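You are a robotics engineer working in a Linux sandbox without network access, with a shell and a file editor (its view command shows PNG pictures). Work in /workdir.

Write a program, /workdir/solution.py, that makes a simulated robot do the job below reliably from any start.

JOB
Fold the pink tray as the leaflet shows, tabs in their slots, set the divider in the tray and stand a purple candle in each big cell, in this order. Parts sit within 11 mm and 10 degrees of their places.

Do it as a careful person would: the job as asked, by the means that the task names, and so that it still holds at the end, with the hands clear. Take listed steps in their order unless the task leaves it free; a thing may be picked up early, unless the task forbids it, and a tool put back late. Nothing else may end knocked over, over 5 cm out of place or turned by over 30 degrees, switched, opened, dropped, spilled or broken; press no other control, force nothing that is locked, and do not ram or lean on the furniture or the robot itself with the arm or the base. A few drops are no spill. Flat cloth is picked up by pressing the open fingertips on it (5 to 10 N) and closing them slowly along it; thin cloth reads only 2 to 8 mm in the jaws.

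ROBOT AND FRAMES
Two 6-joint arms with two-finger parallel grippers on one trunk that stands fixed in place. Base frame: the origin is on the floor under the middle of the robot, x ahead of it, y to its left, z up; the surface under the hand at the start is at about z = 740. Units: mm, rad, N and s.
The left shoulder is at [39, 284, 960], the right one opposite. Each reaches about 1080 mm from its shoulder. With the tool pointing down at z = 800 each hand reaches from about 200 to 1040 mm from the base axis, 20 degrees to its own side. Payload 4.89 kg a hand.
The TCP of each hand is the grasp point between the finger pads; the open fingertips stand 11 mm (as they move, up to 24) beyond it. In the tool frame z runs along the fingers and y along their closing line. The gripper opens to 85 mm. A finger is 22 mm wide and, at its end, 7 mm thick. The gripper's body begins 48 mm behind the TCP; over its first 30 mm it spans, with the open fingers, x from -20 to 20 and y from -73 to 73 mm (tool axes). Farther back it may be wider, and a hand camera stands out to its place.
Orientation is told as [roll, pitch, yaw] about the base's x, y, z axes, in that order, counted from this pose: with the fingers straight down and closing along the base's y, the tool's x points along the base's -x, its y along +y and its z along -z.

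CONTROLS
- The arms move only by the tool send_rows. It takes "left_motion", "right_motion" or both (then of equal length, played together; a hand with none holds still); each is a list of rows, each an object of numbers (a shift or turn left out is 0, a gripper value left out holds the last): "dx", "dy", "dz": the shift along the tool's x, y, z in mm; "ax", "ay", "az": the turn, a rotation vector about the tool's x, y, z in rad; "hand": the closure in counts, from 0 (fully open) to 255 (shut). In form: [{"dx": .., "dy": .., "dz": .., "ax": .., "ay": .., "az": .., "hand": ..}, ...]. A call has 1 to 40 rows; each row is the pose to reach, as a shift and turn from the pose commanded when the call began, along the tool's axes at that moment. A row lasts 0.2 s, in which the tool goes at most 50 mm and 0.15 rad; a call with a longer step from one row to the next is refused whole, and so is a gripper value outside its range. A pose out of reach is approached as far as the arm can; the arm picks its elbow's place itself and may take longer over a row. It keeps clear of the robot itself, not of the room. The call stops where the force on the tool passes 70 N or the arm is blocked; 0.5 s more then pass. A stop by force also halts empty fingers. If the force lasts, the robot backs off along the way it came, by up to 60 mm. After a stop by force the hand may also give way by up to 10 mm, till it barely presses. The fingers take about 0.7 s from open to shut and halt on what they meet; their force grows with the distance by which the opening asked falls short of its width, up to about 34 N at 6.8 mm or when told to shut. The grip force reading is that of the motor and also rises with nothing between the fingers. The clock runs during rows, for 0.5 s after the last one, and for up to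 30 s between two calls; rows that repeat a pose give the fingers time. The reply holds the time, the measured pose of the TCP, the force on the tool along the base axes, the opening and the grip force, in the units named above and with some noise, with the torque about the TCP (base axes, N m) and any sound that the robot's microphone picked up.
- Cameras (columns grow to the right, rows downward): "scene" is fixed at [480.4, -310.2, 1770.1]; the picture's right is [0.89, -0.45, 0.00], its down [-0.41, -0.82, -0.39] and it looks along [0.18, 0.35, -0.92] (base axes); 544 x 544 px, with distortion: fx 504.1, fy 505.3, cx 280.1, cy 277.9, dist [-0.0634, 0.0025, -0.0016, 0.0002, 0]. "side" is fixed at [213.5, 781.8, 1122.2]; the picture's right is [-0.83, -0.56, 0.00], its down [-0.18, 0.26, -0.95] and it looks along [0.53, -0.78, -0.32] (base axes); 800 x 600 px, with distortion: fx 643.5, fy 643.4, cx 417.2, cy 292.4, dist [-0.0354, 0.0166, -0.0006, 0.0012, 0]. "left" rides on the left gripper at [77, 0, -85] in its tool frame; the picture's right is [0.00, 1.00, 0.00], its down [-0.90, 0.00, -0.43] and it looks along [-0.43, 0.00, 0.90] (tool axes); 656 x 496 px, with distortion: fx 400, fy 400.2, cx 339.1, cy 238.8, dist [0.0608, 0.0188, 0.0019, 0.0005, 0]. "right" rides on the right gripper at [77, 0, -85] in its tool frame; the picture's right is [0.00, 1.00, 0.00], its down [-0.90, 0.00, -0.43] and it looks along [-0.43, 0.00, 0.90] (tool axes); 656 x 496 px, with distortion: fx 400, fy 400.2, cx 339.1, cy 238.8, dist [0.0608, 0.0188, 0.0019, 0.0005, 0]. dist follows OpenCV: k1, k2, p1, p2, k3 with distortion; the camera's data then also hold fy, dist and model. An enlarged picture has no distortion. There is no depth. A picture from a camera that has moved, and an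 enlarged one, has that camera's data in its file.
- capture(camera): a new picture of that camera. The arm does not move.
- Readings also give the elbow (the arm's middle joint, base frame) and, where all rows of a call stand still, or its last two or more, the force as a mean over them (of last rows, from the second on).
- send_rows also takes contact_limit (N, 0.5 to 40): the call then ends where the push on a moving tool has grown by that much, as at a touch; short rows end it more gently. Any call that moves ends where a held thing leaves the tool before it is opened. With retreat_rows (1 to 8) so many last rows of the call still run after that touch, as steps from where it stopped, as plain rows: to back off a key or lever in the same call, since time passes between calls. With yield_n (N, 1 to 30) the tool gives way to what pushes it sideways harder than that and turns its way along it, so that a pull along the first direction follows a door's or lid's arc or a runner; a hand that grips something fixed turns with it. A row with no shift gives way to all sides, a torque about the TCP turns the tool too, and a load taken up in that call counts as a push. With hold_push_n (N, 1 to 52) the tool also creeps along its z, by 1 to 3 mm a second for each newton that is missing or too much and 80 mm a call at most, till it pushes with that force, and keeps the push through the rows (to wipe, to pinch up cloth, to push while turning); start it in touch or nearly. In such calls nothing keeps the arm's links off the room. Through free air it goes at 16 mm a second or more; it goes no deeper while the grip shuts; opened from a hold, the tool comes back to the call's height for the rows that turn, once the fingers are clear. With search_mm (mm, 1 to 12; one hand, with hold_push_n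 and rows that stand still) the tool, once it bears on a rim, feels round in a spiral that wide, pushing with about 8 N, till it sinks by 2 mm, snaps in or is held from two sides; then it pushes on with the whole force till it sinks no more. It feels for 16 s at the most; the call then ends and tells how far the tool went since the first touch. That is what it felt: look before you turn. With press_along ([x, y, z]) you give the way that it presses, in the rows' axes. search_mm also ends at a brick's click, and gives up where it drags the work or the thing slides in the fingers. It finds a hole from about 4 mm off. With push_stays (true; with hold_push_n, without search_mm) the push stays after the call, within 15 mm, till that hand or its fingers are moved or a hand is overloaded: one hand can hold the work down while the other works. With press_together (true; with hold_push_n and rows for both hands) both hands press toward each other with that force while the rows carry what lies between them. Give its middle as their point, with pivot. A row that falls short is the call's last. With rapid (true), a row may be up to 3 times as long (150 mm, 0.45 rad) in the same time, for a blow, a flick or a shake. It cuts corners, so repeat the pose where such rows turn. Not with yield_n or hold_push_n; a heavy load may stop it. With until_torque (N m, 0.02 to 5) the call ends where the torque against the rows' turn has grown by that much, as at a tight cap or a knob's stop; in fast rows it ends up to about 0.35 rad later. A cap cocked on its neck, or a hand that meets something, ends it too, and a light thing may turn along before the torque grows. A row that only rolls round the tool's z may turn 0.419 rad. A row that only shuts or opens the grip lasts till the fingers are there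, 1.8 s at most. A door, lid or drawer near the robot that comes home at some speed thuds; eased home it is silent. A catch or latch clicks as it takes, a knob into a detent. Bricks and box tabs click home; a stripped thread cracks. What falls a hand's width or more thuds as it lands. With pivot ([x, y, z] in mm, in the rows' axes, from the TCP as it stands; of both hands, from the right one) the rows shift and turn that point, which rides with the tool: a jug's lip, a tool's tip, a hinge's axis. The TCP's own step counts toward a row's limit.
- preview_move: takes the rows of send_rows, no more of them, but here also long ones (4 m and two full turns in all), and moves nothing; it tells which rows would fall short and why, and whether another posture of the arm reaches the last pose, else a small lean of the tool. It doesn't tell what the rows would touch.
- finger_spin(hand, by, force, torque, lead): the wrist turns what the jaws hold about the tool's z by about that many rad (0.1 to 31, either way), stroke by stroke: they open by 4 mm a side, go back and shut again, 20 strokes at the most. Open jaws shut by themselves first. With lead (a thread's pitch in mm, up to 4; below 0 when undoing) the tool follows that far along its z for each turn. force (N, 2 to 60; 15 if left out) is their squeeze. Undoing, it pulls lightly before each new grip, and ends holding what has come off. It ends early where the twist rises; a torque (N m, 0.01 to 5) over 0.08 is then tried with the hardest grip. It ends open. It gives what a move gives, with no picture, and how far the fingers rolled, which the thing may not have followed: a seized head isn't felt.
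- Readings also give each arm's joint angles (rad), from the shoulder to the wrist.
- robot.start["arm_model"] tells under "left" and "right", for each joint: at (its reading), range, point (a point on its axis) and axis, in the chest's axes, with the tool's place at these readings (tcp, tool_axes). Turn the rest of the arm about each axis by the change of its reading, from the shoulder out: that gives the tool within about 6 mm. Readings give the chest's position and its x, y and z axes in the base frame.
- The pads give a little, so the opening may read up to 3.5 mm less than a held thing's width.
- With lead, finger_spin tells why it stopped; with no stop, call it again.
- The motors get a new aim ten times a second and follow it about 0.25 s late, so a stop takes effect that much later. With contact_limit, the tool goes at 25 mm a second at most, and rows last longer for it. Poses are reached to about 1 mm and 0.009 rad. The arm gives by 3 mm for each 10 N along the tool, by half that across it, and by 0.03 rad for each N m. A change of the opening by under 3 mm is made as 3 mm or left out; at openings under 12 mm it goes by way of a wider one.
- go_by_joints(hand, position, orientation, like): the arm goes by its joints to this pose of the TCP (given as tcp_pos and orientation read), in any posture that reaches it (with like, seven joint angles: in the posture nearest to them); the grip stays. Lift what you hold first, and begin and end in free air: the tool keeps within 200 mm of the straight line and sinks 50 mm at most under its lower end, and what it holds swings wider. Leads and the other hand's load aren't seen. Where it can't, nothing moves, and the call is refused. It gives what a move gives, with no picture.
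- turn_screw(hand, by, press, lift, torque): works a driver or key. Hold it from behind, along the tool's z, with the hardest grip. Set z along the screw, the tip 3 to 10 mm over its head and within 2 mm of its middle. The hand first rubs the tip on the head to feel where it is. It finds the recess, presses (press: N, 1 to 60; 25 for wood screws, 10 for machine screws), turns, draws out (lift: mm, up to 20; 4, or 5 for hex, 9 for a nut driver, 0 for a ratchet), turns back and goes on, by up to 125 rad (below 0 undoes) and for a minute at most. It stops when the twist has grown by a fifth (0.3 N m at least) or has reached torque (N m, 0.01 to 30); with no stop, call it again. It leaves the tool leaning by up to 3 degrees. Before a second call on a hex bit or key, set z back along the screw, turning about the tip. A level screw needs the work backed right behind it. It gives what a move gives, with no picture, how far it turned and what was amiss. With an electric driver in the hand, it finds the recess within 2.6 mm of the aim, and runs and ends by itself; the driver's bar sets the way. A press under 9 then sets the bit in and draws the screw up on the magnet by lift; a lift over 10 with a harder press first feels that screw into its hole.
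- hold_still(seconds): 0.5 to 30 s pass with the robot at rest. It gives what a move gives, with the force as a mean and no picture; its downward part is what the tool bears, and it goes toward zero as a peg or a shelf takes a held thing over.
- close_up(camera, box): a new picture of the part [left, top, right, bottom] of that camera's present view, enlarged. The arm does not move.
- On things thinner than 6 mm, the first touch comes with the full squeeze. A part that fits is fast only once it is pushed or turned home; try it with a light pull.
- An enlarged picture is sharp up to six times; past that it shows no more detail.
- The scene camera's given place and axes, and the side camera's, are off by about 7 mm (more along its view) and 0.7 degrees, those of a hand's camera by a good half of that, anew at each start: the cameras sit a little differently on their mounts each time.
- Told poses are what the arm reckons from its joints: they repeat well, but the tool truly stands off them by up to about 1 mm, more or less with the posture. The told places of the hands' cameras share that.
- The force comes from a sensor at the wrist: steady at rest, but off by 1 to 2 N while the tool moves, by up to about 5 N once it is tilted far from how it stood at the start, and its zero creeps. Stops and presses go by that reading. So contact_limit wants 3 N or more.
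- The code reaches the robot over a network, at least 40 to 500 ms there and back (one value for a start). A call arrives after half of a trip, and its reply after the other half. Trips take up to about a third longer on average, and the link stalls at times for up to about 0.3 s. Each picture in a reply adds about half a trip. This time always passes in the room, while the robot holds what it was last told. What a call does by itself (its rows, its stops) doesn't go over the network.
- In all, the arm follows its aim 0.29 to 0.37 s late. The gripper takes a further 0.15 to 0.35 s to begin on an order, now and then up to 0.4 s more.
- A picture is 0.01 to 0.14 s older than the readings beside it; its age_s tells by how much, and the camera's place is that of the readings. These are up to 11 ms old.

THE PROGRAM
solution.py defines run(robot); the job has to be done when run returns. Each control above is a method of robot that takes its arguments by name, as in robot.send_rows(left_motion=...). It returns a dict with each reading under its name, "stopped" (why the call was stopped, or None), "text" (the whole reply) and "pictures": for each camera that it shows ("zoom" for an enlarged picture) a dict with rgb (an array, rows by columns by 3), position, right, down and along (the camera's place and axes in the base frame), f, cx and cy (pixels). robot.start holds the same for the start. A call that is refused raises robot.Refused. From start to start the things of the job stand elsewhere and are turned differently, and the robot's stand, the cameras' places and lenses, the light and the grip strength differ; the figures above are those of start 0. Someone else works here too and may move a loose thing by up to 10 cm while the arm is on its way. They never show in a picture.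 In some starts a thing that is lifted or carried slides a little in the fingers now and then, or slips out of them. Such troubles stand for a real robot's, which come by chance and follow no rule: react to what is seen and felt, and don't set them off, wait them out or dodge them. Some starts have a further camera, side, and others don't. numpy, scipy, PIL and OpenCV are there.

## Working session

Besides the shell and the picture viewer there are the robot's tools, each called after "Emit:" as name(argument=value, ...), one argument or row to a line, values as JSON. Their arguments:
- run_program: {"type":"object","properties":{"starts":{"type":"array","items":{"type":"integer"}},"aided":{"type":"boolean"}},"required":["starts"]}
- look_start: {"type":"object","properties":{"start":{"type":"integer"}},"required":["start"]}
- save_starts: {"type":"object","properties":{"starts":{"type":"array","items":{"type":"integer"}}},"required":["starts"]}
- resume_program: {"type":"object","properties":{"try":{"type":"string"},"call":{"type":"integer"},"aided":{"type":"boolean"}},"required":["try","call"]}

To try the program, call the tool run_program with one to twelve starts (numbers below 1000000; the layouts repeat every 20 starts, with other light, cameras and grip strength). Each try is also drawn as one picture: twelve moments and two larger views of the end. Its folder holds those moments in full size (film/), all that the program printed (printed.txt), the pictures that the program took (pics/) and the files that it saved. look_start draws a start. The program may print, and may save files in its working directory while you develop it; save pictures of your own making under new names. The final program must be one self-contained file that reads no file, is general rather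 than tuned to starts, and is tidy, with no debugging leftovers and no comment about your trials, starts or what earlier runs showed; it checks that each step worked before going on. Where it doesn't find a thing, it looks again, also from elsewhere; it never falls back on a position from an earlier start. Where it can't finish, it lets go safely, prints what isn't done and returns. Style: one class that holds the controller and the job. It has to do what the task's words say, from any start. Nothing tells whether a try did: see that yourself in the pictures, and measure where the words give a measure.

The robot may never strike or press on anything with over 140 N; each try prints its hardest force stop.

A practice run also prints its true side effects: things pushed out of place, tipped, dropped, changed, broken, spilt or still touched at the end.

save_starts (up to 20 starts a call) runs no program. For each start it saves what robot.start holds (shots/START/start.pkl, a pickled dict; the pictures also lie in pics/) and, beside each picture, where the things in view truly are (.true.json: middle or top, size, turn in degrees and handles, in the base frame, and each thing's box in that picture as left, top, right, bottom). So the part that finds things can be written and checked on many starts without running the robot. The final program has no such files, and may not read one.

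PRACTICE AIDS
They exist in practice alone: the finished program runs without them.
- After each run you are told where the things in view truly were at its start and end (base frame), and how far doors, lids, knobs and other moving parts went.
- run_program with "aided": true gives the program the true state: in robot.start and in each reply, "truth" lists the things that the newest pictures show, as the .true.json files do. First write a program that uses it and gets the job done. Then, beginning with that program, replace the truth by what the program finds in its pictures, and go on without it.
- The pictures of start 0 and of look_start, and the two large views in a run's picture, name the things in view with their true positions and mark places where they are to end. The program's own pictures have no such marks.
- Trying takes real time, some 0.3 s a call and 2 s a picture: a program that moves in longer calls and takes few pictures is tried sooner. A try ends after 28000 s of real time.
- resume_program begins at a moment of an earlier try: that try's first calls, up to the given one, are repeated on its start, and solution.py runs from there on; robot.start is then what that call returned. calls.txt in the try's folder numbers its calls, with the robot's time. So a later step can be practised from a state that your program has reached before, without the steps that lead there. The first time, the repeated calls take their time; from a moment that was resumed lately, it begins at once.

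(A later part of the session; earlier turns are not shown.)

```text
truly, parts that move: pink tray right front ear turns from 90 (shut) to 0 (open) degrees: -0 at the start, -3.3 to 154.3 on the way, 89.5 at the end; pink tray right outer wall turns from 90 (shut) to 0 (open) degrees: 0 at the start, -0.3 to 90.5 on the way, 89.4 at the end; pink tray right wall top turns from 90 (shut) to 0 (open) degrees: -0 at the start, -0.3 to 88.8 on the way, 87.3 at the end; pink tray right inner wall turns from 90 (shut) to 0 (open) degrees: -0 at the start, -0.1 to 128.5 on the way, 91.8 at the end; pink tray front wall turns from 90 (shut) to 0 (open) degrees: -0 at the start, -0 to 139 on the way, 89.3 at the end; pink tray right back ear turns from 90 (shut) to 0 (open) degrees: -0 at the start, -6.1 to 150.9 on the way, 89.5 at the end; pink tray back wall turns from 90 (shut) to 0 (open) degrees: -0 at the start, -0 to 140.4 on the way, 89.3 at the end; pink tray left front ear turns from 90 (shut) to 0 (open) degrees: -0 at the start, -3.3 to 152.2 on the way, 89.5 at the end
The job is done.

start 17094: the program ran to its end; ended at 907 s after 371 calls; force stops 0; side effects: none; picture: runs/061_start17094/film.png
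truly, at the start (base frame, mm): pink tray middle [702.0, 345.0, 741.0], turned -54.0 degrees; card divider middle [608.0, -24.0, 762.0], turned -76.0 degrees; blossom candle middle [777.0, 89.0, 773.0], turned 27.0 degrees; blossom candle middle [733.0, -7.0, 773.0], turned 120.0 degrees; blossom candle middle [827.0, -121.0, 766.0], turned 22.0 degrees; pink tray left front ear middle [575.0, 385.0, 741.0], turned to -0.0 degrees (shut 90.0, open 0.0); pink tray front wall middle [638.0, 298.0, 741.0], turned to -0.0 degrees (shut 90.0, open 0.0); pink tray left outer wall middle [637.0, 433.0, 741.0], turned to 0.0 degrees (shut 90.0, open 0.0); pink tray left wall top middle [622.0, 454.0, 741.0], turned to -0.0 degrees (shut 90.0, open 0.0); pink tray left inner wall middle [607.0, 474.0, 741.0], turned to -0.0 degrees (shut 90.0, open 0.0); candle board middle [714.0, -18.0, 746.0], turned -82.0 degrees; pink tray left back ear middle [701.0, 478.0, 741.0], turned to 0.0 degrees (shut 90.0, open 0.0); pink tray right front ear middle [703.0, 212.0, 741.0], turned to -0.0 degrees (shut 90.0, open 0.0); pink tray back wall middle [766.0, 392.0, 741.0], turned to -0.0 degrees (shut 90.0, open 0.0); pink tray right outer wall middle [767.0, 257.0, 741.0], turned to 0.0 degrees (shut 90.0, open 0.0); pink tray right wall top middle [782.0, 236.0, 741.0], turned to -0.0 degrees (shut 90.0, open 0.0)
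truly, at the end (base frame, mm): pink tray middle [604.0, 221.0, 741.0], turned -1.0 degrees; card divider middle [603.0, 221.0, 751.0], turned 179.0 degrees; blossom candle middle [659.0, 220.0, 762.0], turned 51.0 degrees; blossom candle middle [603.0, 220.0, 762.0], turned 152.0 degrees; blossom candle middle [549.0, 221.0, 762.0], turned 3.0 degrees; pink tray left back ear middle [521.0, 254.0, 763.0], turned to 89.5 degrees (shut 90.0, open 0.0); pink tray back wall middle [604.0, 277.0, 765.0], turned to 89.5 degrees (shut 90.0, open 0.0)
truly, parts that move: pink tray left front ear turns from 90 (shut) to 0 (open) degrees: -0 at the start, -6.4 to 151.8 on the way, 89.5 at the end; pink tray front wall turns from 90 (shut) to 0 (open) degrees: -0 at the start, -0 to 140.5 on the way, 89.5 at the end; pink tray left outer wall turns from 90 (shut) to 0 (open) degrees: 0 at the start, -0.2 to 90.5 on the way, 89.4 at the end; pink tray left wall top turns from 90 (shut) to 0 (open) degrees: -0 at the start, -0 to 103.4 on the way, 95.3 at the end; pink tray left inner wall turns from 90 (shut) to 0 (open) degrees: -0 at the start, -0 to 98 on the way, 84.1 at the end; pink tray left back ear turns from 90 (shut) to 0 (open) degrees: 0 at the start, -4.8 to 153.9 on the way, 89.5 at the end; pink tray right front ear turns from 90 (shut) to 0 (open) degrees: -0 at the start, -6.4 to 152.9 on the way, 89.5 at the end; pink tray back wall turns from 90 (shut) to 0 (open) degrees: -0 at the start, -0 to 139.7 on the way, 89.5 at the end
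The job is done.

start 18118: the program ran to its end; ended at 771 s after 342 calls; force stops 0; side effects: none; picture: runs/061_start18118/film.png
truly, at the start (base frame, mm): pink tray middle [614.0, 328.0, 741.0], turned -41.0 degrees; card divider middle [563.0, -42.0, 762.0], turned -146.0 degrees; blossom candle middle [780.0, 43.0, 766.0], turned 90.0 degrees; blossom candle middle [728.0, -94.0, 773.0], turned 74.0 degrees; blossom candle middle [713.0, -153.0, 773.0], turned 91.0 degrees; candle board middle [640.0, -46.0, 746.0], turned -100.0 degrees; pink tray left outer wall middle [531.0, 400.0, 741.0], turned to 0.0 degrees (shut 90.0, open 0.0); pink tray left wall top middle [512.0, 416.0, 741.0], turned to -0.0 degrees (shut 90.0, open 0.0); pink tray back wall middle [666.0, 388.0, 741.0], turned to -0.0 degrees (shut 90.0, open 0.0); pink tray left back ear middle [584.0, 457.0, 741.0], turned to 0.0 degrees (shut 90.0, open 0.0); pink tray front wall middle [562.0, 268.0, 741.0], turned to -0.0 degrees (shut 90.0, open 0.0); pink tray left front ear middle [482.0, 339.0, 741.0], turned to -0.0 degrees (shut 90.0, open 0.0); pink tray left inner wall middle [493.0, 433.0, 741.0], turned to -0.0 degrees (shut 90.0, open 0.0); pink tray right outer wall middle [697.0, 256.0, 741.0], turned to 0.0 degrees (shut 90.0, open 0.0); pink tray right back ear middle [746.0, 316.0, 741.0], turned to -0.0 degrees (shut 90.0, open 0.0); pink tray right front ear middle [644.0, 198.0, 741.0], turned to -0.0 degrees (shut 90.0, open 0.0)
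truly, at the end (base frame, mm): pink tray middle [569.0, 229.0, 741.0], turned 1.0 degrees; card divider middle [570.0, 229.0, 751.0], turned -179.0 degrees; blossom candle middle [624.0, 230.0, 762.0], turned 116.0 degrees; blossom candle middle [571.0, 229.0, 762.0], turned 49.0 degrees; blossom candle middle [515.0, 229.0, 762.0], turned 69.0 degrees; candle board middle [640.0, -46.0, 746.0], turned -100.0 degrees; pink tray back wall middle [568.0, 286.0, 765.0], turned to 89.3 degrees (shut 90.0, open 0.0); pink tray left back ear middle [485.0, 260.0, 763.0], turned to 89.5 degrees (shut 90.0, open 0.0); pink tray left wall top middle [485.0, 228.0, 788.0], turned to 89.9 degrees (shut 90.0, open 0.0)
truly, parts that move: pink tray left outer wall turns from 90 (shut) to 0 (open) degrees: 0 at the start, 0 to 90.6 on the way, 89.4 at the end; pink tray left wall top turns from 90 (shut) to 0 (open) degrees: -0 at the start, -0 to 100.8 on the way, 89.9 at the end; pink tray back wall turns from 90 (shut) to 0 (open) degrees: -0 at the start, -0 to 139.2 on the way, 89.3 at the end; pink tray left back ear turns from 90 (shut) to 0 (open) degrees: 0 at the start, -3.9 to 151.6 on the way, 89.5 at the end; pink tray front wall turns from 90 (shut) to 0 (open) degrees: -0 at the start, -0 to 137.8 on the way, 89.3 at the end; pink tray left front ear turns from 90 (shut) to 0 (open) degrees: -0 at the start, -1.5 to 153.4 on the way, 89.5 at the end; pink tray left inner wall turns from 90 (shut) to 0 (open) degrees: -0 at the start, -0 to 104.3 on the way, 90.6 at the end; pink tray right outer wall turns from 90 (shut) to 0 (open) degrees: 0 at the start, -0.1 to 90.8 on the way, 89.4 at the end
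The job is done.

start 19141: the program ran to its end; ended at 696 s after 323 calls; force stops 0; side effects: none; picture: runs/061_start19141/film.png
truly, at the start (base frame, mm): pink tray middle [673.0, 92.0, 741.0], turned -105.0 degrees; card divider middle [606.0, -302.0, 762.0], turned -133.0 degrees; blossom candle middle [788.0, -94.0, 766.0], turned 123.0 degrees; blossom candle middle [580.0, -162.0, 773.0], turned -12.0 degrees; blossom candle middle [740.0, -282.0, 773.0], turned -50.0 degrees; pink tray left front ear middle [626.0, 216.0, 741.0], turned to -0.0 degrees (shut 90.0, open 0.0); candle board middle [670.0, -210.0, 746.0], turned -90.0 degrees; pink tray left outer wall middle [702.0, 197.0, 741.0], turned to 0.0 degrees (shut 90.0, open 0.0); pink tray left wall top middle [709.0, 222.0, 741.0], turned to -0.0 degrees (shut 90.0, open 0.0); pink tray front wall middle [596.0, 113.0, 741.0], turned to -0.0 degrees (shut 90.0, open 0.0); pink tray left inner wall middle [715.0, 247.0, 741.0], turned to -0.0 degrees (shut 90.0, open 0.0); pink tray left back ear middle [777.0, 175.0, 741.0], turned to 0.0 degrees (shut 90.0, open 0.0); pink tray back wall middle [750.0, 71.0, 741.0], turned to -0.0 degrees (shut 90.0, open 0.0); pink tray right front ear middle [569.0, 9.0, 741.0], turned to -0.0 degrees (shut 90.0, open 0.0); pink tray right outer wall middle [644.0, -14.0, 741.0], turned to 0.0 degrees (shut 90.0, open 0.0); pink tray right wall top middle [637.0, -39.0, 741.0], turned to -0.0 degrees (shut 90.0, open 0.0)
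truly, at the end (base frame, mm): pink tray middle [582.0, 53.0, 741.0], turned -178.0 degrees; card divider middle [583.0, 54.0, 751.0], turned 2.0 degrees; blossom candle middle [582.0, 55.0, 762.0], turned 57.0 degrees; blossom candle middle [637.0, 56.0, 762.0], turned -36.0 degrees; blossom candle middle [530.0, 51.0, 762.0], turned -59.0 degrees; candle board middle [670.0, -210.0, 746.0], turned -90.0 degrees; pink tray right back ear middle [500.0, 18.0, 763.0], turned to 89.5 degrees (shut 90.0, open 0.0); pink tray front wall middle [580.0, 110.0, 765.0], turned to 89.3 degrees (shut 90.0, open 0.0); pink tray right front ear middle [497.0, 82.0, 763.0], turned to 89.5 degrees (shut 90.0, open 0.0); pink tray back wall middle [585.0, -3.0, 765.0], turned to 89.3 degrees (shut 90.0, open 0.0); pink tray right wall top middle [499.0, 50.0, 788.0], turned to 89.0 degrees (shut 90.0, open 0.0)
truly, parts that move: pink tray left front ear turns from 90 (shut) to 0 (open) degrees: -0 at the start, -5.3 to 153.9 on the way, 89.5 at the end; pink tray left outer wall turns from 90 (shut) to 0 (open) degrees: 0 at the start, -0.1 to 90.5 on the way, 89.4 at the end; pink tray left wall top turns from 90 (shut) to 0 (open) degrees: -0 at the start, -0 to 98.1 on the way, 96.4 at the end; pink tray front wall turns from 90 (shut) to 0 (open) degrees: -0 at the start, -0 to 140 on the way, 89.3 at the end; pink tray left inner wall turns from 90 (shut) to 0 (open) degrees: -0 at the start, -0 to 129.8 on the way, 82.7 at the end; pink tray left back ear turns from 90 (shut) to 0 (open) degrees: 0 at the start, -6 to 158.2 on the way, 89.5 at the end; pink tray back wall turns from 90 (shut) to 0 (open) degrees: -0 at the start, -0 to 140.3 on the way, 89.3 at the end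; pink tray right front ear turns from 90 (shut) to 0 (open) degrees: -0 at the start, -5.3 to 157 on the way, 89.5 at the end
The job is done.

start 20163: the program ran to its end; ended at 778 s after 354 calls; force stops 0; side effects: none; picture: runs/061_start20163/film.png
truly, at the start (base frame, mm): pink tray middle [636.0, 227.0, 741.0], turned 104.0 degrees; card divider middle [576.0, -128.0, 762.0], turned 112.0 degrees; blossom candle middle [712.0, -1.0, 773.0], turned 129.0 degrees; blossom candle middle [810.0, -68.0, 759.0], turned -91.0 degrees; blossom candle middle [712.0, -187.0, 773.0], turned -14.0 degrees; pink tray right outer wall middle [610.0, 333.0, 741.0], turned to 0.0 degrees (shut 90.0, open 0.0); pink tray right front ear middle [686.0, 350.0, 741.0], turned to -0.0 degrees (shut 90.0, open 0.0); pink tray right wall top middle [604.0, 359.0, 741.0], turned to -0.0 degrees (shut 90.0, open 0.0); pink tray right inner wall middle [598.0, 383.0, 741.0], turned to -0.0 degrees (shut 90.0, open 0.0); pink tray front wall middle [713.0, 246.0, 741.0], turned to -0.0 degrees (shut 90.0, open 0.0); pink tray right back ear middle [535.0, 313.0, 741.0], turned to -0.0 degrees (shut 90.0, open 0.0); pink tray back wall middle [559.0, 208.0, 741.0], turned to -0.0 degrees (shut 90.0, open 0.0); pink tray left front ear middle [737.0, 141.0, 741.0], turned to -0.0 degrees (shut 90.0, open 0.0); pink tray left outer wall middle [662.0, 121.0, 741.0], turned to 0.0 degrees (shut 90.0, open 0.0); pink tray left wall top middle [668.0, 95.0, 741.0], turned to -0.0 degrees (shut 90.0, open 0.0); pink tray left back ear middle [586.0, 104.0, 741.0], turned to 0.0 degrees (shut 90.0, open 0.0)
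truly, at the end (base frame, mm): pink tray middle [567.0, 155.0, 741.0], turned -177.0 degrees; card divider middle [567.0, 155.0, 751.0], turned 3.0 degrees; blossom candle middle [621.0, 157.0, 762.0], turned 164.0 degrees; blossom candle middle [567.0, 154.0, 762.0], turned 79.0 degrees; blossom candle middle [513.0, 151.0, 762.0], turned -30.0 degrees; candle board middle [660.0, -91.0, 746.0], turned -89.0 degrees; pink tray front wall middle [564.0, 212.0, 765.0], turned to 89.3 degrees (shut 90.0, open 0.0); pink tray right front ear middle [482.0, 183.0, 763.0], turned to 89.5 degrees (shut 90.0, open 0.0)
truly, parts that move: pink tray right outer wall turns from 90 (shut) to 0 (open) degrees: 0 at the start, 0 to 90.5 on the way, 89.5 at the end; pink tray right front ear turns from 90 (shut) to 0 (open) degrees: -0 at the start, -6.6 to 151.6 on the way, 89.5 at the end; pink tray right wall top turns from 90 (shut) to 0 (open) degrees: -0 at the start, -0.1 to 103.6 on the way, 88.9 at the end; pink tray right inner wall turns from 90 (shut) to 0 (open) degrees: -0 at the start, -0 to 93.6 on the way, 91.6 at the end; pink tray front wall turns from 90 (shut) to 0 (open) degrees: -0 at the start, -0 to 140.6 on the way, 89.3 at the end; pink tray right back ear turns from 90 (shut) to 0 (open) degrees: -0 at the start, -4.8 to 153.2 on the way, 89.5 at the end; pink tray back wall turns from 90 (shut) to 0 (open) degrees: -0 at the start, -0 to 139.7 on the way, 89.3 at the end; pink tray left front ear turns from 90 (shut) to 0 (open) degrees: -0 at the start, -6.6 to 155.3 on the way, 89.5 at the end
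The job is done.

start 21186: the program ran to its end; ended at 755 s after 357 calls; force stops 0; side effects: none; picture: runs/061_start21186/film.png
truly, at the start (base frame, mm): pink tray middle [644.0, 271.0, 741.0], turned 46.0 degrees; card divider middle [595.0, -80.0, 762.0], turned 1.0 degrees; blossom candle middle [798.0, 44.0, 759.0], turned -93.0 degrees; blossom candle middle [753.0, -52.0, 773.0], turned -149.0 degrees; blossom candle middle [764.0, -153.0, 773.0], turned 126.0 degrees; pink tray right back ear middle [663.0, 402.0, 741.0], turned to -0.0 degrees (shut 90.0, open 0.0); pink tray right wall top middle [738.0, 368.0, 741.0], turned to -0.0 degrees (shut 90.0, open 0.0); pink tray right outer wall middle [720.0, 350.0, 741.0], turned to 0.0 degrees (shut 90.0, open 0.0); pink tray right inner wall middle [756.0, 386.0, 741.0], turned to -0.0 degrees (shut 90.0, open 0.0); pink tray back wall middle [587.0, 326.0, 741.0], turned to -0.0 degrees (shut 90.0, open 0.0); candle board middle [675.0, -77.0, 746.0], turned -76.0 degrees; pink tray right front ear middle [775.0, 294.0, 741.0], turned to -0.0 degrees (shut 90.0, open 0.0); pink tray front wall middle [701.0, 216.0, 741.0], turned to -0.0 degrees (shut 90.0, open 0.0); pink tray left back ear middle [513.0, 248.0, 741.0], turned to 0.0 degrees (shut 90.0, open 0.0); pink tray left outer wall middle [568.0, 192.0, 741.0], turned to 0.0 degrees (shut 90.0, open 0.0); pink tray left wall top middle [550.0, 174.0, 741.0], turned to -0.0 degrees (shut 90.0, open 0.0)
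truly, at the end (base frame, mm): pink tray middle [574.0, 159.0, 741.0], turned 1.0 degrees; card divider middle [574.0, 158.0, 751.0], turned 1.0 degrees; blossom candle middle [629.0, 159.0, 762.0], turned 101.0 degrees; blossom candle middle [575.0, 158.0, 762.0], turned -176.0 degrees; blossom candle middle [521.0, 158.0, 762.0], turned 106.0 degrees; candle board middle [675.0, -77.0, 746.0], turned -76.0 degrees; pink tray back wall middle [573.0, 215.0, 765.0], turned to 89.3 degrees (shut 90.0, open 0.0); pink tray left back ear middle [490.0, 190.0, 763.0], turned to 89.5 degrees (shut 90.0, open 0.0); pink tray left wall top middle [490.0, 158.0, 788.0], turned to 92.2 degrees (shut 90.0, open 0.0)
truly, parts that move: pink tray right back ear turns from 90 (shut) to 0 (open) degrees: -0 at the start, -5.7 to 156.8 on the way, 89.5 at the end; pink tray right wall top turns from 90 (shut) to 0 (open) degrees: -0 at the start, -0 to 93.9 on the way, 92.5 at the end; pink tray right outer wall turns from 90 (shut) to 0 (open) degrees: 0 at the start, -0.1 to 90.5 on the way, 89.4 at the end; pink tray right inner wall turns from 90 (shut) to 0 (open) degrees: -0 at the start, -0 to 129.5 on the way, 86.6 at the end; pink tray back wall turns from 90 (shut) to 0 (open) degrees: -0 at the start, -0 to 140.2 on the way, 89.3 at the end; pink tray right front ear turns from 90 (shut) to 0 (open) degrees: -0 at the start, -4.2 to 158.3 on the way, 89.5 at the end; pink tray front wall turns from 90 (shut) to 0 (open) degrees: -0 at the start, -0 to 139.4 on the way, 89.3 at the end; pink tray left back ear turns from 90 (shut) to 0 (open) degrees: 0 at the start, -5.7 to 157.1 on the way, 89.5 at the end
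The job is done.

start 22208: the program ran to its end; ended at 679 s after 323 calls; force stops 0; side effects: none; picture: runs/061_start22208/film.png
truly, at the start (base frame, mm): pink tray middle [638.0, 191.0, 741.0], turned -70.0 degrees; card divider middle [565.0, -172.0, 762.0], turned 44.0 degrees; blossom candle middle [755.0, -66.0, 773.0], turned 51.0 degrees; blossom candle middle [732.0, -161.0, 773.0], turned -49.0 degrees; blossom candle middle [729.0, -258.0, 773.0], turned -21.0 degrees; pink tray front wall middle [563.0, 164.0, 741.0], turned to -0.0 degrees (shut 90.0, open 0.0); pink tray right front ear middle [601.0, 63.0, 741.0], turned to -0.0 degrees (shut 90.0, open 0.0); pink tray left front ear middle [528.0, 266.0, 741.0], turned to -0.0 degrees (shut 90.0, open 0.0); pink tray right outer wall middle [675.0, 88.0, 741.0], turned to 0.0 degrees (shut 90.0, open 0.0); pink tray left outer wall middle [601.0, 294.0, 741.0], turned to 0.0 degrees (shut 90.0, open 0.0); pink tray right wall top middle [684.0, 64.0, 741.0], turned to -0.0 degrees (shut 90.0, open 0.0); pink tray left wall top middle [592.0, 318.0, 741.0], turned to -0.0 degrees (shut 90.0, open 0.0); pink tray back wall middle [713.0, 218.0, 741.0], turned to -0.0 degrees (shut 90.0, open 0.0); pink tray right inner wall middle [692.0, 40.0, 741.0], turned to -0.0 degrees (shut 90.0, open 0.0); pink tray left inner wall middle [584.0, 342.0, 741.0], turned to -0.0 degrees (shut 90.0, open 0.0); pink tray right back ear middle [748.0, 116.0, 741.0], turned to -0.0 degrees (shut 90.0, open 0.0)
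truly, at the end (base frame, mm): pink tray middle [581.0, 121.0, 741.0], turned 1.0 degrees; card divider middle [580.0, 121.0, 751.0], turned -179.0 degrees; blossom candle middle [635.0, 122.0, 762.0], turned 25.0 degrees; blossom candle middle [581.0, 121.0, 762.0], turned -68.0 degrees; blossom candle middle [528.0, 120.0, 762.0], turned -33.0 degrees; candle board middle [641.0, -149.0, 746.0], turned -98.0 degrees; pink tray back wall middle [579.0, 177.0, 765.0], turned to 89.3 degrees (shut 90.0, open 0.0); pink tray left back ear middle [496.0, 151.0, 763.0], turned to 89.5 degrees (shut 90.0, open 0.0)
truly, parts that move: pink tray front wall turns from 90 (shut) to 0 (open) degrees: -0 at the start, -0 to 138.7 on the way, 89.3 at the end; pink tray right front ear turns from 90 (shut) to 0 (open) degrees: -0 at the start, -2.9 to 153.1 on the way, 89.5 at the end; pink tray left front ear turns from 90 (shut) to 0 (open) degrees: -0 at the start, -2.9 to 152.3 on the way, 89.5 at the end; pink tray right outer wall turns from 90 (shut) to 0 (open) degrees: 0 at the start, -0.1 to 90.6 on the way, 89.4 at the end; pink tray left outer wall turns from 90 (shut) to 0 (open) degrees: 0 at the start, 0 to 90.5 on the way, 89.4 at the end; pink tray right wall top turns from 90 (shut) to 0 (open) degrees: -0 at the start, -0 to 87.7 on the way, 87.6 at the end; pink tray left wall top turns from 90 (shut) to 0 (open) degrees: -0 at the start, -0.7 to 89 on the way, 87.5 at the end; pink tray back wall turns from 90 (shut) to 0 (open) degrees: -0 at the start, -0 to 140.3 on the way, 89.3 at the end
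The job is done.

start 23230: the program ran to its end; ended at 796 s after 351 calls; force stops 0; side effects: none; picture: runs/061_start23230/film.png
truly, at the start (base frame, mm): pink tray middle [609.0, 97.0, 741.0], turned -121.0 degrees; card divider middle [563.0, -158.0, 762.0], turned 10.0 degrees; blossom candle middle [742.0, -184.0, 773.0], turned 116.0 degrees; blossom candle middle [653.0, -263.0, 773.0], turned 165.0 degrees; blossom candle middle [784.0, -308.0, 773.0], turned 94.0 degrees; pink tray back wall middle [677.0, 56.0, 741.0], turned to -0.0 degrees (shut 90.0, open 0.0); pink tray front wall middle [541.0, 138.0, 741.0], turned to -0.0 degrees (shut 90.0, open 0.0); pink tray left outer wall middle [666.0, 190.0, 741.0], turned to 0.0 degrees (shut 90.0, open 0.0); pink tray right outer wall middle [552.0, 3.0, 741.0], turned to 0.0 degrees (shut 90.0, open 0.0); pink tray left back ear middle [732.0, 148.0, 741.0], turned to 0.0 degrees (shut 90.0, open 0.0); pink tray right back ear middle [620.0, -36.0, 741.0], turned to -0.0 degrees (shut 90.0, open 0.0); pink tray left wall top middle [679.0, 212.0, 741.0], turned to -0.0 degrees (shut 90.0, open 0.0); pink tray right wall top middle [539.0, -19.0, 741.0], turned to -0.0 degrees (shut 90.0, open 0.0); pink tray left front ear middle [598.0, 229.0, 741.0], turned to -0.0 degrees (shut 90.0, open 0.0); pink tray right front ear middle [486.0, 45.0, 741.0], turned to -0.0 degrees (shut 90.0, open 0.0); pink tray left inner wall middle [693.0, 234.0, 741.0], turned to -0.0 degrees (shut 90.0, open 0.0)
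truly, at the end (base frame, mm): pink tray middle [573.0, 66.0, 741.0], turned -178.0 degrees; card divider middle [574.0, 66.0, 751.0], turned 2.0 degrees; blossom candle middle [628.0, 67.0, 762.0], turned 97.0 degrees; blossom candle middle [574.0, 67.0, 762.0], turned 151.0 degrees; blossom candle middle [520.0, 65.0, 762.0], turned 86.0 degrees; candle board middle [675.0, -222.0, 746.0], turned -87.0 degrees; pink tray right back ear middle [490.0, 31.0, 763.0], turned to 89.5 degrees (shut 90.0, open 0.0); pink tray front wall middle [571.0, 122.0, 765.0], turned to 89.3 degrees (shut 90.0, open 0.0); pink tray back wall middle [575.0, 9.0, 765.0], turned to 89.3 degrees (shut 90.0, open 0.0); pink tray right front ear middle [488.0, 95.0, 763.0], turned to 89.5 degrees (shut 90.0, open 0.0); pink tray right wall top middle [489.0, 63.0, 788.0], turned to 94.5 degrees (shut 90.0, open 0.0)
truly, parts that move: pink tray back wall turns from 90 (shut) to 0 (open) degrees: -0 at the start, -0 to 139.3 on the way, 89.3 at the end; pink tray front wall turns from 90 (shut) to 0 (open) degrees: -0 at the start, -0 to 139.1 on the way, 89.3 at the end; pink tray left outer wall turns from 90 (shut) to 0 (open) degrees: 0 at the start, -0.1 to 90.6 on the way, 89.4 at the end; pink tray right outer wall turns from 90 (shut) to 0 (open) degrees: 0 at the start, 0 to 90.6 on the way, 89.4 at the end; pink tray left back ear turns from 90 (shut) to 0 (open) degrees: 0 at the start, -4 to 152.4 on the way, 89.5 at the end; pink tray right back ear turns from 90 (shut) to 0 (open) degrees: -0 at the start, -4 to 151.3 on the way, 89.5 at the end; pink tray left wall top turns from 90 (shut) to 0 (open) degrees: -0 at the start, -0 to 90.2 on the way, 88.8 at the end; pink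 tray right wall top turns from 90 (shut) to 0 (open) degrees: -0 at the start, -0.1 to 96 on the way, 94.5 at the end
move candle: the fingers missed it
The job is done.

start 24257: the program ran to its end; ended at 890 s after 358 calls; force stops 0; side effects: none; picture: runs/061_start24257/film.png
truly, at the start (base frame, mm): pink tray middle [698.0, 60.0, 741.0], turned -23.0 degrees; card divider middle [614.0, -168.0, 762.0], turned 96.0 degrees; blossom candle middle [653.0, -342.0, 759.0], turned -6.0 degrees; blossom candle middle [756.0, -136.0, 773.0], turned 170.0 degrees; blossom candle middle [801.0, -261.0, 773.0], turned 42.0 degrees; pink tray left back ear middle [630.0, 174.0, 741.0], turned to 0.0 degrees (shut 90.0, open 0.0); pink tray back wall middle [730.0, 133.0, 741.0], turned to -0.0 degrees (shut 90.0, open 0.0); pink tray left outer wall middle [598.0, 103.0, 741.0], turned to 0.0 degrees (shut 90.0, open 0.0); pink tray left wall top middle [574.0, 114.0, 741.0], turned to -0.0 degrees (shut 90.0, open 0.0); pink tray right back ear middle [828.0, 89.0, 741.0], turned to -0.0 degrees (shut 90.0, open 0.0); pink tray left inner wall middle [551.0, 124.0, 741.0], turned to -0.0 degrees (shut 90.0, open 0.0); pink tray right outer wall middle [798.0, 16.0, 741.0], turned to 0.0 degrees (shut 90.0, open 0.0); pink tray left front ear middle [568.0, 31.0, 741.0], turned to -0.0 degrees (shut 90.0, open 0.0); pink tray front wall middle [666.0, -13.0, 741.0], turned to -0.0 degrees (shut 90.0, open 0.0); pink tray right wall top middle [822.0, 6.0, 741.0], turned to -0.0 degrees (shut 90.0, open 0.0); pink tray right inner wall middle [845.0, -4.0, 741.0], turned to -0.0 degrees (shut 90.0, open 0.0)
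truly, at the end (base frame, mm): pink tray middle [604.0, 65.0, 741.0], turned 0.0 degrees; card divider middle [604.0, 66.0, 751.0], turned 180.0 degrees; blossom candle middle [551.0, 66.0, 762.0], turned -145.0 degrees; blossom candle middle [659.0, 66.0, 762.0], turned 148.0 degrees; blossom candle middle [604.0, 67.0, 762.0], turned 30.0 degrees; candle board middle [715.0, -213.0, 746.0], turned -94.0 degrees; pink tray left back ear middle [521.0, 98.0, 763.0], turned to 89.5 degrees (shut 90.0, open 0.0); pink tray left front ear middle [521.0, 34.0, 763.0], turned to 89.5 degrees (shut 90.0, open 0.0); pink tray back wall middle [605.0, 122.0, 765.0], turned to 89.4 degrees (shut 90.0, open 0.0); pink tray front wall middle [604.0, 9.0, 765.0], turned to 89.4 degrees (shut 90.0, open 0.0)
truly, parts that move: pink tray left back ear turns from 90 (shut) to 0 (open) degrees: 0 at the start, -1.8 to 155 on the way, 89.5 at the end; pink tray back wall turns from 90 (shut) to 0 (open) degrees: -0 at the start, -0 to 138 on the way, 89.4 at the end; pink tray left outer wall turns from 90 (shut) to 0 (open) degrees: 0 at the start, -0.1 to 90.5 on the way, 89.5 at the end; pink tray left wall top turns from 90 (shut) to 0 (open) degrees: -0 at the start, -0.3 to 103.6 on the way, 96.6 at the end; pink tray right back ear turns from 90 (shut) to 0 (open) degrees: -0 at the start, -1.8 to 154.6 on the way, 89.5 at the end; pink tray left inner wall turns from 90 (shut) to 0 (open) degrees: -0 at the start, -0.1 to 94.1 on the way, 83.8 at the end; pink tray right outer wall turns from 90 (shut) to 0 (open) degrees: 0 at the start, -0.1 to 90.6 on the way, 89.4 at the end; pink tray left front ear turns from 90 (shut) to 0 (open) degrees: -0 at the start, -2 to 150.6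 on the way, 89.5 at the end
The job is done.
```

```bash
cd /workdir; grep -h "insp" runs/05[2-6]*/log.txt | grep -o "clk [0-9]*$" | sort | uniq -c; python - <<'E'
import cv2,glob,json,numpy as np,re
ims=[]
for d in sorted(glob.glob('/workdir/runs/061_*'),key=lambda d:int(d.split('start')[1])):
    best=None
    for f in sorted(glob.glob(d+'/pics/*.png'))[-6:]:
        im=cv2.imread(f); b,g,r=[im[...,k].astype(float)+2 for k in range(3)]
        m=(np.log(b/g)>0.35)&(b>60)&(r>g)
        m=cv2.morphologyEx(np.uint8(m),cv2.MORPH_OPEN,np.ones((5,5)))
        n=int(f.split('/')[-1][:3])
        if best is None or n>=best[3]-0 and m.sum()>0.5*best[0]: best=(m.sum(),im,m,n,f)
    _,im,m,n,f=best; y,x=np.argwhere(m).mean(axis=0).astype(int)
    c=cv2.getRectSubPix(im,(200,240),(float(x),float(y))); c=cv2.resize(c,(300,360),interpolation=cv2.INTER_CUBIC)
    c=np.uint8(np.clip(c*1.3,0,255)); cv2.putText(c,d.split('_')[1]+' '+str(n),(5,18),0,.55,(0,255,255),2); ims.append(c)
cv2.imwrite('/tmp/v.png',np.vstack([np.hstack(ims[i:i+4]) for i in (0,4,8)]))
E
```

```text
     56 clk 0
     24 clk 2
```

View /tmp/v.png

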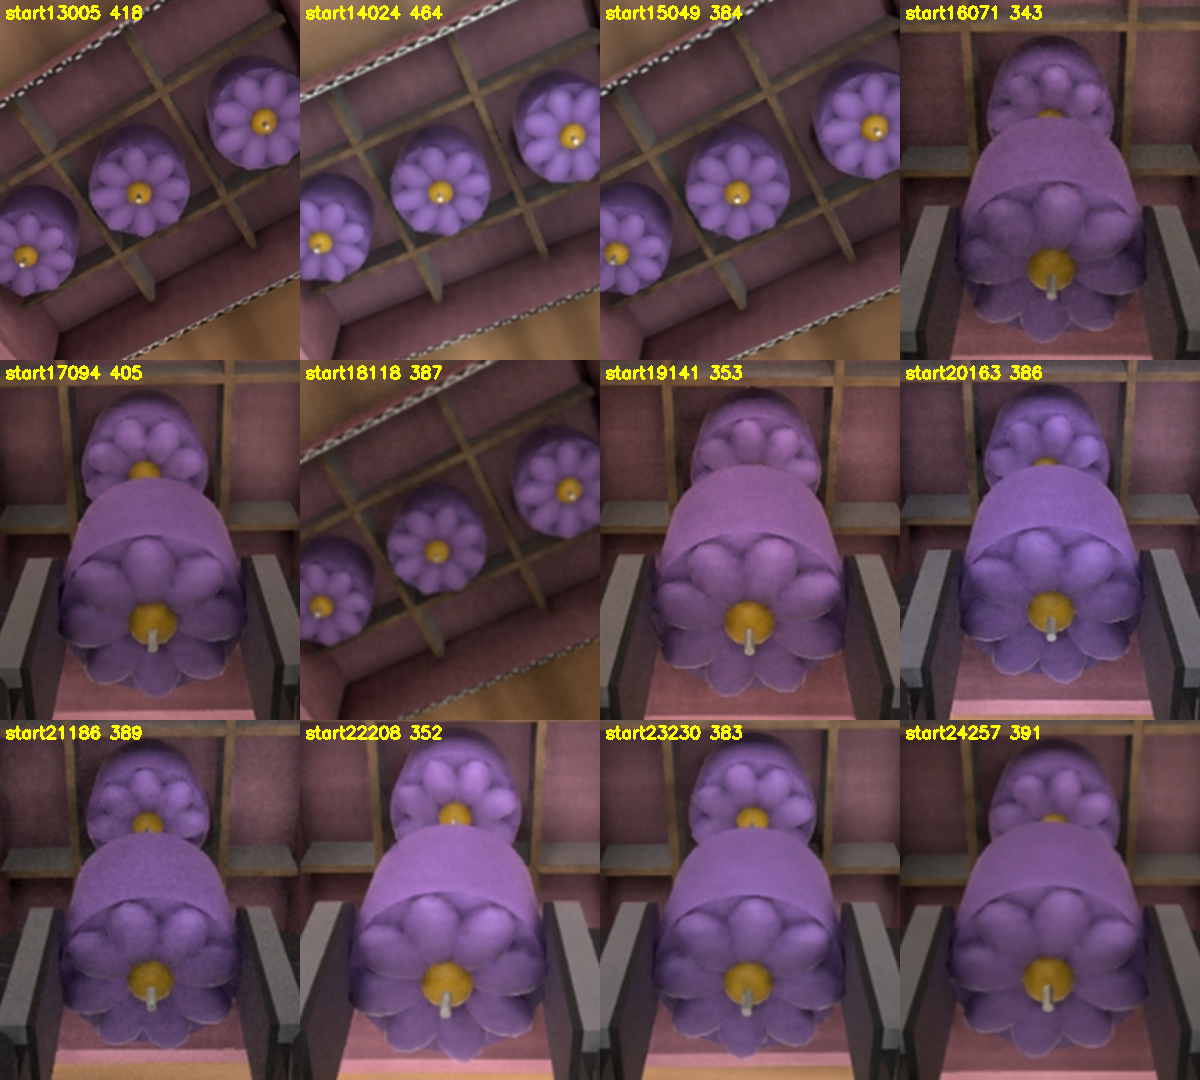

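```bash
cd /workdir; ls runs/061_start16071/film; cat > dev/ends.py <<'E'
import cv2,glob,json,numpy as np,sys
ims=[]
for d in sorted(glob.glob('/workdir/runs/%s_*'%sys.argv[1]),key=lambda d:int(d.split('start')[1])):
    best=None
    for f in sorted(glob.glob(d+'/pics/*.png'))[-4:]:
        im=cv2.imread(f); b,g,r=[im[...,k].astype(float)+2 for k in range(3)]
        m=cv2.morphologyEx(np.uint8((np.log(b/g)>0.3)&(b>50)&(r>g)),cv2.MORPH_OPEN,np.ones((3,3)))
        if best is None or m.sum()>best[0]: best=(m.sum(),im,m,f)
    _,im,m,f=best; y,x=np.median(np.argwhere(m),axis=0); s=int(max(240,np.sqrt(m.sum())*4.2))
    c=cv2.resize(cv2.getRectSubPix(im,(s,s),(float(x),float(y))),(330,330),interpolation=cv2.INTER_CUBIC)
    c=np.uint8(np.clip(c*1.3,0,255)); cv2.putText(c,d.split('_')[1]+' '+f.split('/')[-1][:-4],(5,18),0,.55,(0,255,255),2); ims.append(c)
while len(ims)%4: ims.append(ims[0]*0)
cv2.imwrite('/tmp/v.png',np.vstack([np.hstack(ims[i:i+4]) for i in range(0,len(ims),4)]))
E
python dev/ends.py 061
```

```text
00_0s.png
01_28s.png
02_59s.png
03_86s.png
04_122s.png
05_164s.png
06_224s.png
07_284s.png
08_352s.png
09_439s.png
10_545s.png
11_655s.png
```

View /tmp/v.png

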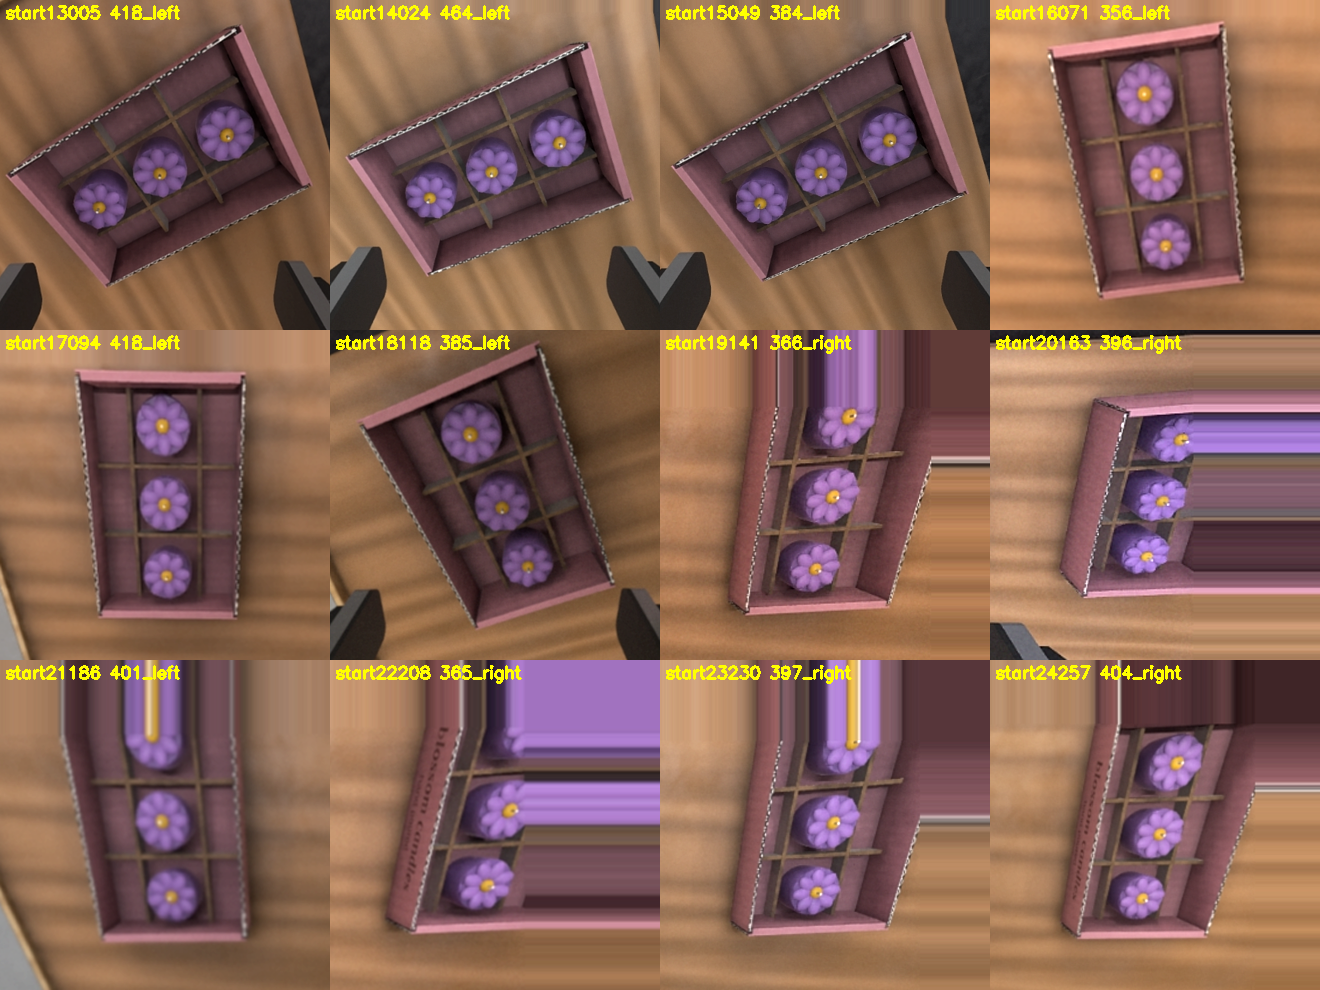

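Emit:
run_program(
  starts=[25280,26302,27327,28352,29373,30395,31416,32439,33445,34464,35494,36518],
)

```text
start 25280: the program ran to its end; ended at 942 s after 421 calls; force stops 0; side effects: none; picture: runs/062_start25280/film.png
truly, at the start (base frame, mm): pink tray middle [688.0, 191.0, 741.0], turned -152.0 degrees; card divider middle [616.0, -213.0, 762.0], turned 67.0 degrees; blossom candle middle [796.0, -60.0, 773.0], turned -64.0 degrees; blossom candle middle [826.0, -200.0, 766.0], turned -106.0 degrees; blossom candle middle [749.0, -224.0, 773.0], turned 178.0 degrees; candle board middle [697.0, -131.0, 746.0], turned -89.0 degrees; pink tray right front ear middle [556.0, 209.0, 741.0], turned to -0.0 degrees (shut 90.0, open 0.0); pink tray right wall top middle [569.0, 127.0, 741.0], turned to -0.0 degrees (shut 90.0, open 0.0); pink tray right inner wall middle [546.0, 115.0, 741.0], turned to -0.0 degrees (shut 90.0, open 0.0); pink tray right outer wall middle [591.0, 139.0, 741.0], turned to 0.0 degrees (shut 90.0, open 0.0); pink tray front wall middle [651.0, 261.0, 741.0], turned to -0.0 degrees (shut 90.0, open 0.0); pink tray right back ear middle [630.0, 71.0, 741.0], turned to -0.0 degrees (shut 90.0, open 0.0); pink tray back wall middle [725.0, 121.0, 741.0], turned to -0.0 degrees (shut 90.0, open 0.0); pink tray left front ear middle [746.0, 310.0, 741.0], turned to -0.0 degrees (shut 90.0, open 0.0); pink tray left outer wall middle [785.0, 242.0, 741.0], turned to 0.0 degrees (shut 90.0, open 0.0); pink tray left wall top middle [808.0, 254.0, 741.0], turned to -0.0 degrees (shut 90.0, open 0.0)
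truly, at the end (base frame, mm): pink tray middle [603.0, 125.0, 741.0], turned -178.0 degrees; card divider middle [602.0, 126.0, 751.0], turned -178.0 degrees; blossom candle middle [658.0, 128.0, 762.0], turned -89.0 degrees; blossom candle middle [549.0, 123.0, 762.0], turned 62.0 degrees; blossom candle middle [602.0, 126.0, 762.0], turned 164.0 degrees; candle board middle [697.0, -131.0, 746.0], turned -89.0 degrees; pink tray right front ear middle [518.0, 154.0, 763.0], turned to 89.5 degrees (shut 90.0, open 0.0); pink tray front wall middle [601.0, 181.0, 765.0], turned to 89.6 degrees (shut 90.0, open 0.0)
truly, parts that move: pink tray right front ear turns from 90 (shut) to 0 (open) degrees: -0 at the start, -4.4 to 151.2 on the way, 89.5 at the end; pink tray right wall top turns from 90 (shut) to 0 (open) degrees: -0 at the start, -0.4 to 90.2 on the way, 88.3 at the end; pink tray right inner wall turns from 90 (shut) to 0 (open) degrees: -0 at the start, -0.2 to 133.1 on the way, 90.8 at the end; pink tray right outer wall turns from 90 (shut) to 0 (open) degrees: 0 at the start, -0.2 to 90.6 on the way, 89.4 at the end; pink tray front wall turns from 90 (shut) to 0 (open) degrees: -0 at the start, -0 to 139.5 on the way, 89.6 at the end; pink tray right back ear turns from 90 (shut) to 0 (open) degrees: -0 at the start, -4.9 to 152.7 on the way, 89.5 at the end; pink tray back wall turns from 90 (shut) to 0 (open) degrees: -0 at the start, -0 to 139.8 on the way, 89.6 at the end; pink tray left front ear turns from 90 (shut) to 0 (open) degrees: -0 at the start, -4.4 to 152.9 on the way, 89.5 at the end
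The job is done.

start 26302: the program ran to its end; ended at 717 s after 351 calls; force stops 0; side effects: none; picture: runs/062_start26302/film.png
truly, at the start (base frame, mm): pink tray middle [704.0, 226.0, 741.0], turned 158.0 degrees; card divider middle [727.0, -240.0, 762.0], turned -59.0 degrees; blossom candle middle [788.0, -54.0, 773.0], turned 16.0 degrees; blossom candle middle [809.0, -136.0, 773.0], turned -50.0 degrees; blossom candle middle [635.0, -116.0, 773.0], turned -130.0 degrees; pink tray back wall middle [674.0, 152.0, 741.0], turned to -0.0 degrees (shut 90.0, open 0.0); candle board middle [743.0, -160.0, 746.0], turned -70.0 degrees; pink tray right back ear middle [575.0, 194.0, 741.0], turned to -0.0 degrees (shut 90.0, open 0.0); pink tray right outer wall middle [602.0, 267.0, 741.0], turned to 0.0 degrees (shut 90.0, open 0.0); pink tray right wall top middle [579.0, 276.0, 741.0], turned to -0.0 degrees (shut 90.0, open 0.0); pink tray right inner wall middle [555.0, 286.0, 741.0], turned to -0.0 degrees (shut 90.0, open 0.0); pink tray front wall middle [734.0, 300.0, 741.0], turned to -0.0 degrees (shut 90.0, open 0.0); pink tray left back ear middle [775.0, 113.0, 741.0], turned to 0.0 degrees (shut 90.0, open 0.0); pink tray right front ear middle [633.0, 338.0, 741.0], turned to -0.0 degrees (shut 90.0, open 0.0); pink tray left outer wall middle [806.0, 185.0, 741.0], turned to 0.0 degrees (shut 90.0, open 0.0); pink tray left wall top middle [830.0, 175.0, 741.0], turned to -0.0 degrees (shut 90.0, open 0.0)
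truly, at the end (base frame, mm): pink tray middle [606.0, 66.0, 741.0], turned 177.0 degrees; card divider middle [606.0, 67.0, 751.0], turned -3.0 degrees; blossom candle middle [608.0, 67.0, 762.0], turned -15.0 degrees; blossom candle middle [553.0, 70.0, 762.0], turned -81.0 degrees; blossom candle middle [661.0, 65.0, 762.0], turned -161.0 degrees; pink tray right front ear middle [524.0, 103.0, 763.0], turned to 89.5 degrees (shut 90.0, open 0.0); candle board middle [743.0, -160.0, 746.0], turned -70.0 degrees; pink tray right back ear middle [520.0, 39.0, 763.0], turned to 89.5 degrees (shut 90.0, open 0.0); pink tray back wall middle [603.0, 10.0, 765.0], turned to 89.3 degrees (shut 90.0, open 0.0); pink tray front wall middle [609.0, 122.0, 765.0], turned to 89.3 degrees (shut 90.0, open 0.0); pink tray right wall top middle [522.0, 71.0, 788.0], turned to 94.0 degrees (shut 90.0, open 0.0)
truly, parts that move: pink tray back wall turns from 90 (shut) to 0 (open) degrees: -0 at the start, -0 to 139.5 on the way, 89.3 at the end; pink tray right back ear turns from 90 (shut) to 0 (open) degrees: -0 at the start, -4.4 to 151.4 on the way, 89.5 at the end; pink tray right outer wall turns from 90 (shut) to 0 (open) degrees: 0 at the start, -0.1 to 90.5 on the way, 89.4 at the end; pink tray right wall top turns from 90 (shut) to 0 (open) degrees: -0 at the start, -0.1 to 95.5 on the way, 94 at the end; pink tray right inner wall turns from 90 (shut) to 0 (open) degrees: -0 at the start, -0 to 128.5 on the way, 85.1 at the end; pink tray front wall turns from 90 (shut) to 0 (open) degrees: -0 at the start, -0 to 140.4 on the way, 89.3 at the end; pink tray left back ear turns from 90 (shut) to 0 (open) degrees: 0 at the start, -4.4 to 154.5 on the way, 89.5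 at the end; pink tray right front ear turns from 90 (shut) to 0 (open) degrees: -0 at the start, -6.1 to 151.8 on the way, 89.5 at the end
set divider: it slipped out of the fingers
check divider: the divider does not lie in the tray
The job is done.

start 27327: the program ran to its end; ended at 761 s after 323 calls; force stops 0; side effects: none; picture: runs/062_start27327/film.png
truly, at the start (base frame, mm): pink tray middle [624.0, 220.0, 741.0], turned -70.0 degrees; card divider middle [616.0, -60.0, 762.0], turned 161.0 degrees; blossom candle middle [774.0, -41.0, 773.0], turned 123.0 degrees; blossom candle middle [769.0, -152.0, 773.0], turned 57.0 degrees; blossom candle middle [755.0, -224.0, 766.0], turned -179.0 degrees; pink tray front wall middle [549.0, 193.0, 741.0], turned to -0.0 degrees (shut 90.0, open 0.0); pink tray left front ear middle [514.0, 295.0, 741.0], turned to -0.0 degrees (shut 90.0, open 0.0); pink tray left outer wall middle [587.0, 323.0, 741.0], turned to 0.0 degrees (shut 90.0, open 0.0); pink tray left wall top middle [578.0, 347.0, 741.0], turned to -0.0 degrees (shut 90.0, open 0.0); pink tray back wall middle [699.0, 247.0, 741.0], turned to -0.0 degrees (shut 90.0, open 0.0); pink tray right front ear middle [587.0, 92.0, 741.0], turned to -0.0 degrees (shut 90.0, open 0.0); pink tray left inner wall middle [569.0, 371.0, 741.0], turned to -0.0 degrees (shut 90.0, open 0.0); pink tray right outer wall middle [661.0, 117.0, 741.0], turned to 0.0 degrees (shut 90.0, open 0.0); pink tray left back ear middle [661.0, 348.0, 741.0], turned to 0.0 degrees (shut 90.0, open 0.0); pink tray right wall top middle [670.0, 93.0, 741.0], turned to -0.0 degrees (shut 90.0, open 0.0); pink tray right back ear middle [734.0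, 145.0, 741.0], turned to -0.0 degrees (shut 90.0, open 0.0)
truly, at the end (base frame, mm): pink tray middle [577.0, 151.0, 741.0], turned 1.0 degrees; card divider middle [577.0, 151.0, 751.0], turned -179.0 degrees; blossom candle middle [632.0, 153.0, 762.0], turned 96.0 degrees; blossom candle middle [578.0, 152.0, 762.0], turned 37.0 degrees; blossom candle middle [524.0, 151.0, 762.0], turned 167.0 degrees; candle board middle [672.0, -99.0, 746.0], turned -95.0 degrees; pink tray back wall middle [576.0, 207.0, 765.0], turned to 89.3 degrees (shut 90.0, open 0.0); pink tray left back ear middle [492.0, 181.0, 763.0], turned to 89.5 degrees (shut 90.0, open 0.0)
truly, parts that move: pink tray front wall turns from 90 (shut) to 0 (open) degrees: -0 at the start, -0 to 139.2 on the way, 89.3 at the end; pink tray left front ear turns from 90 (shut) to 0 (open) degrees: -0 at the start, -3.7 to 155.1 on the way, 89.5 at the end; pink tray left outer wall turns from 90 (shut) to 0 (open) degrees: 0 at the start, -0.1 to 90.6 on the way, 89.4 at the end; pink tray left wall top turns from 90 (shut) to 0 (open) degrees: -0 at the start, -0.1 to 95.8 on the way, 94.3 at the end; pink tray back wall turns from 90 (shut) to 0 (open) degrees: -0 at the start, -0 to 139.9 on the way, 89.3 at the end; pink tray right front ear turns from 90 (shut) to 0 (open) degrees: -0 at the start, -3.7 to 154 on the way, 89.5 at the end; pink tray left inner wall turns from 90 (shut) to 0 (open) degrees: -0 at the start, -0.2 to 130.8 on the way, 84.8 at the end; pink tray right outer wall turns from 90 (shut) to 0 (open) degrees: 0 at the start, -0.1 to 90.6 on the way, 89.4 at the end
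The job is done.

start 28352: the program ran to its end; ended at 752 s after 351 calls; force stops 0; side effects: none; picture: runs/062_start28352/film.png
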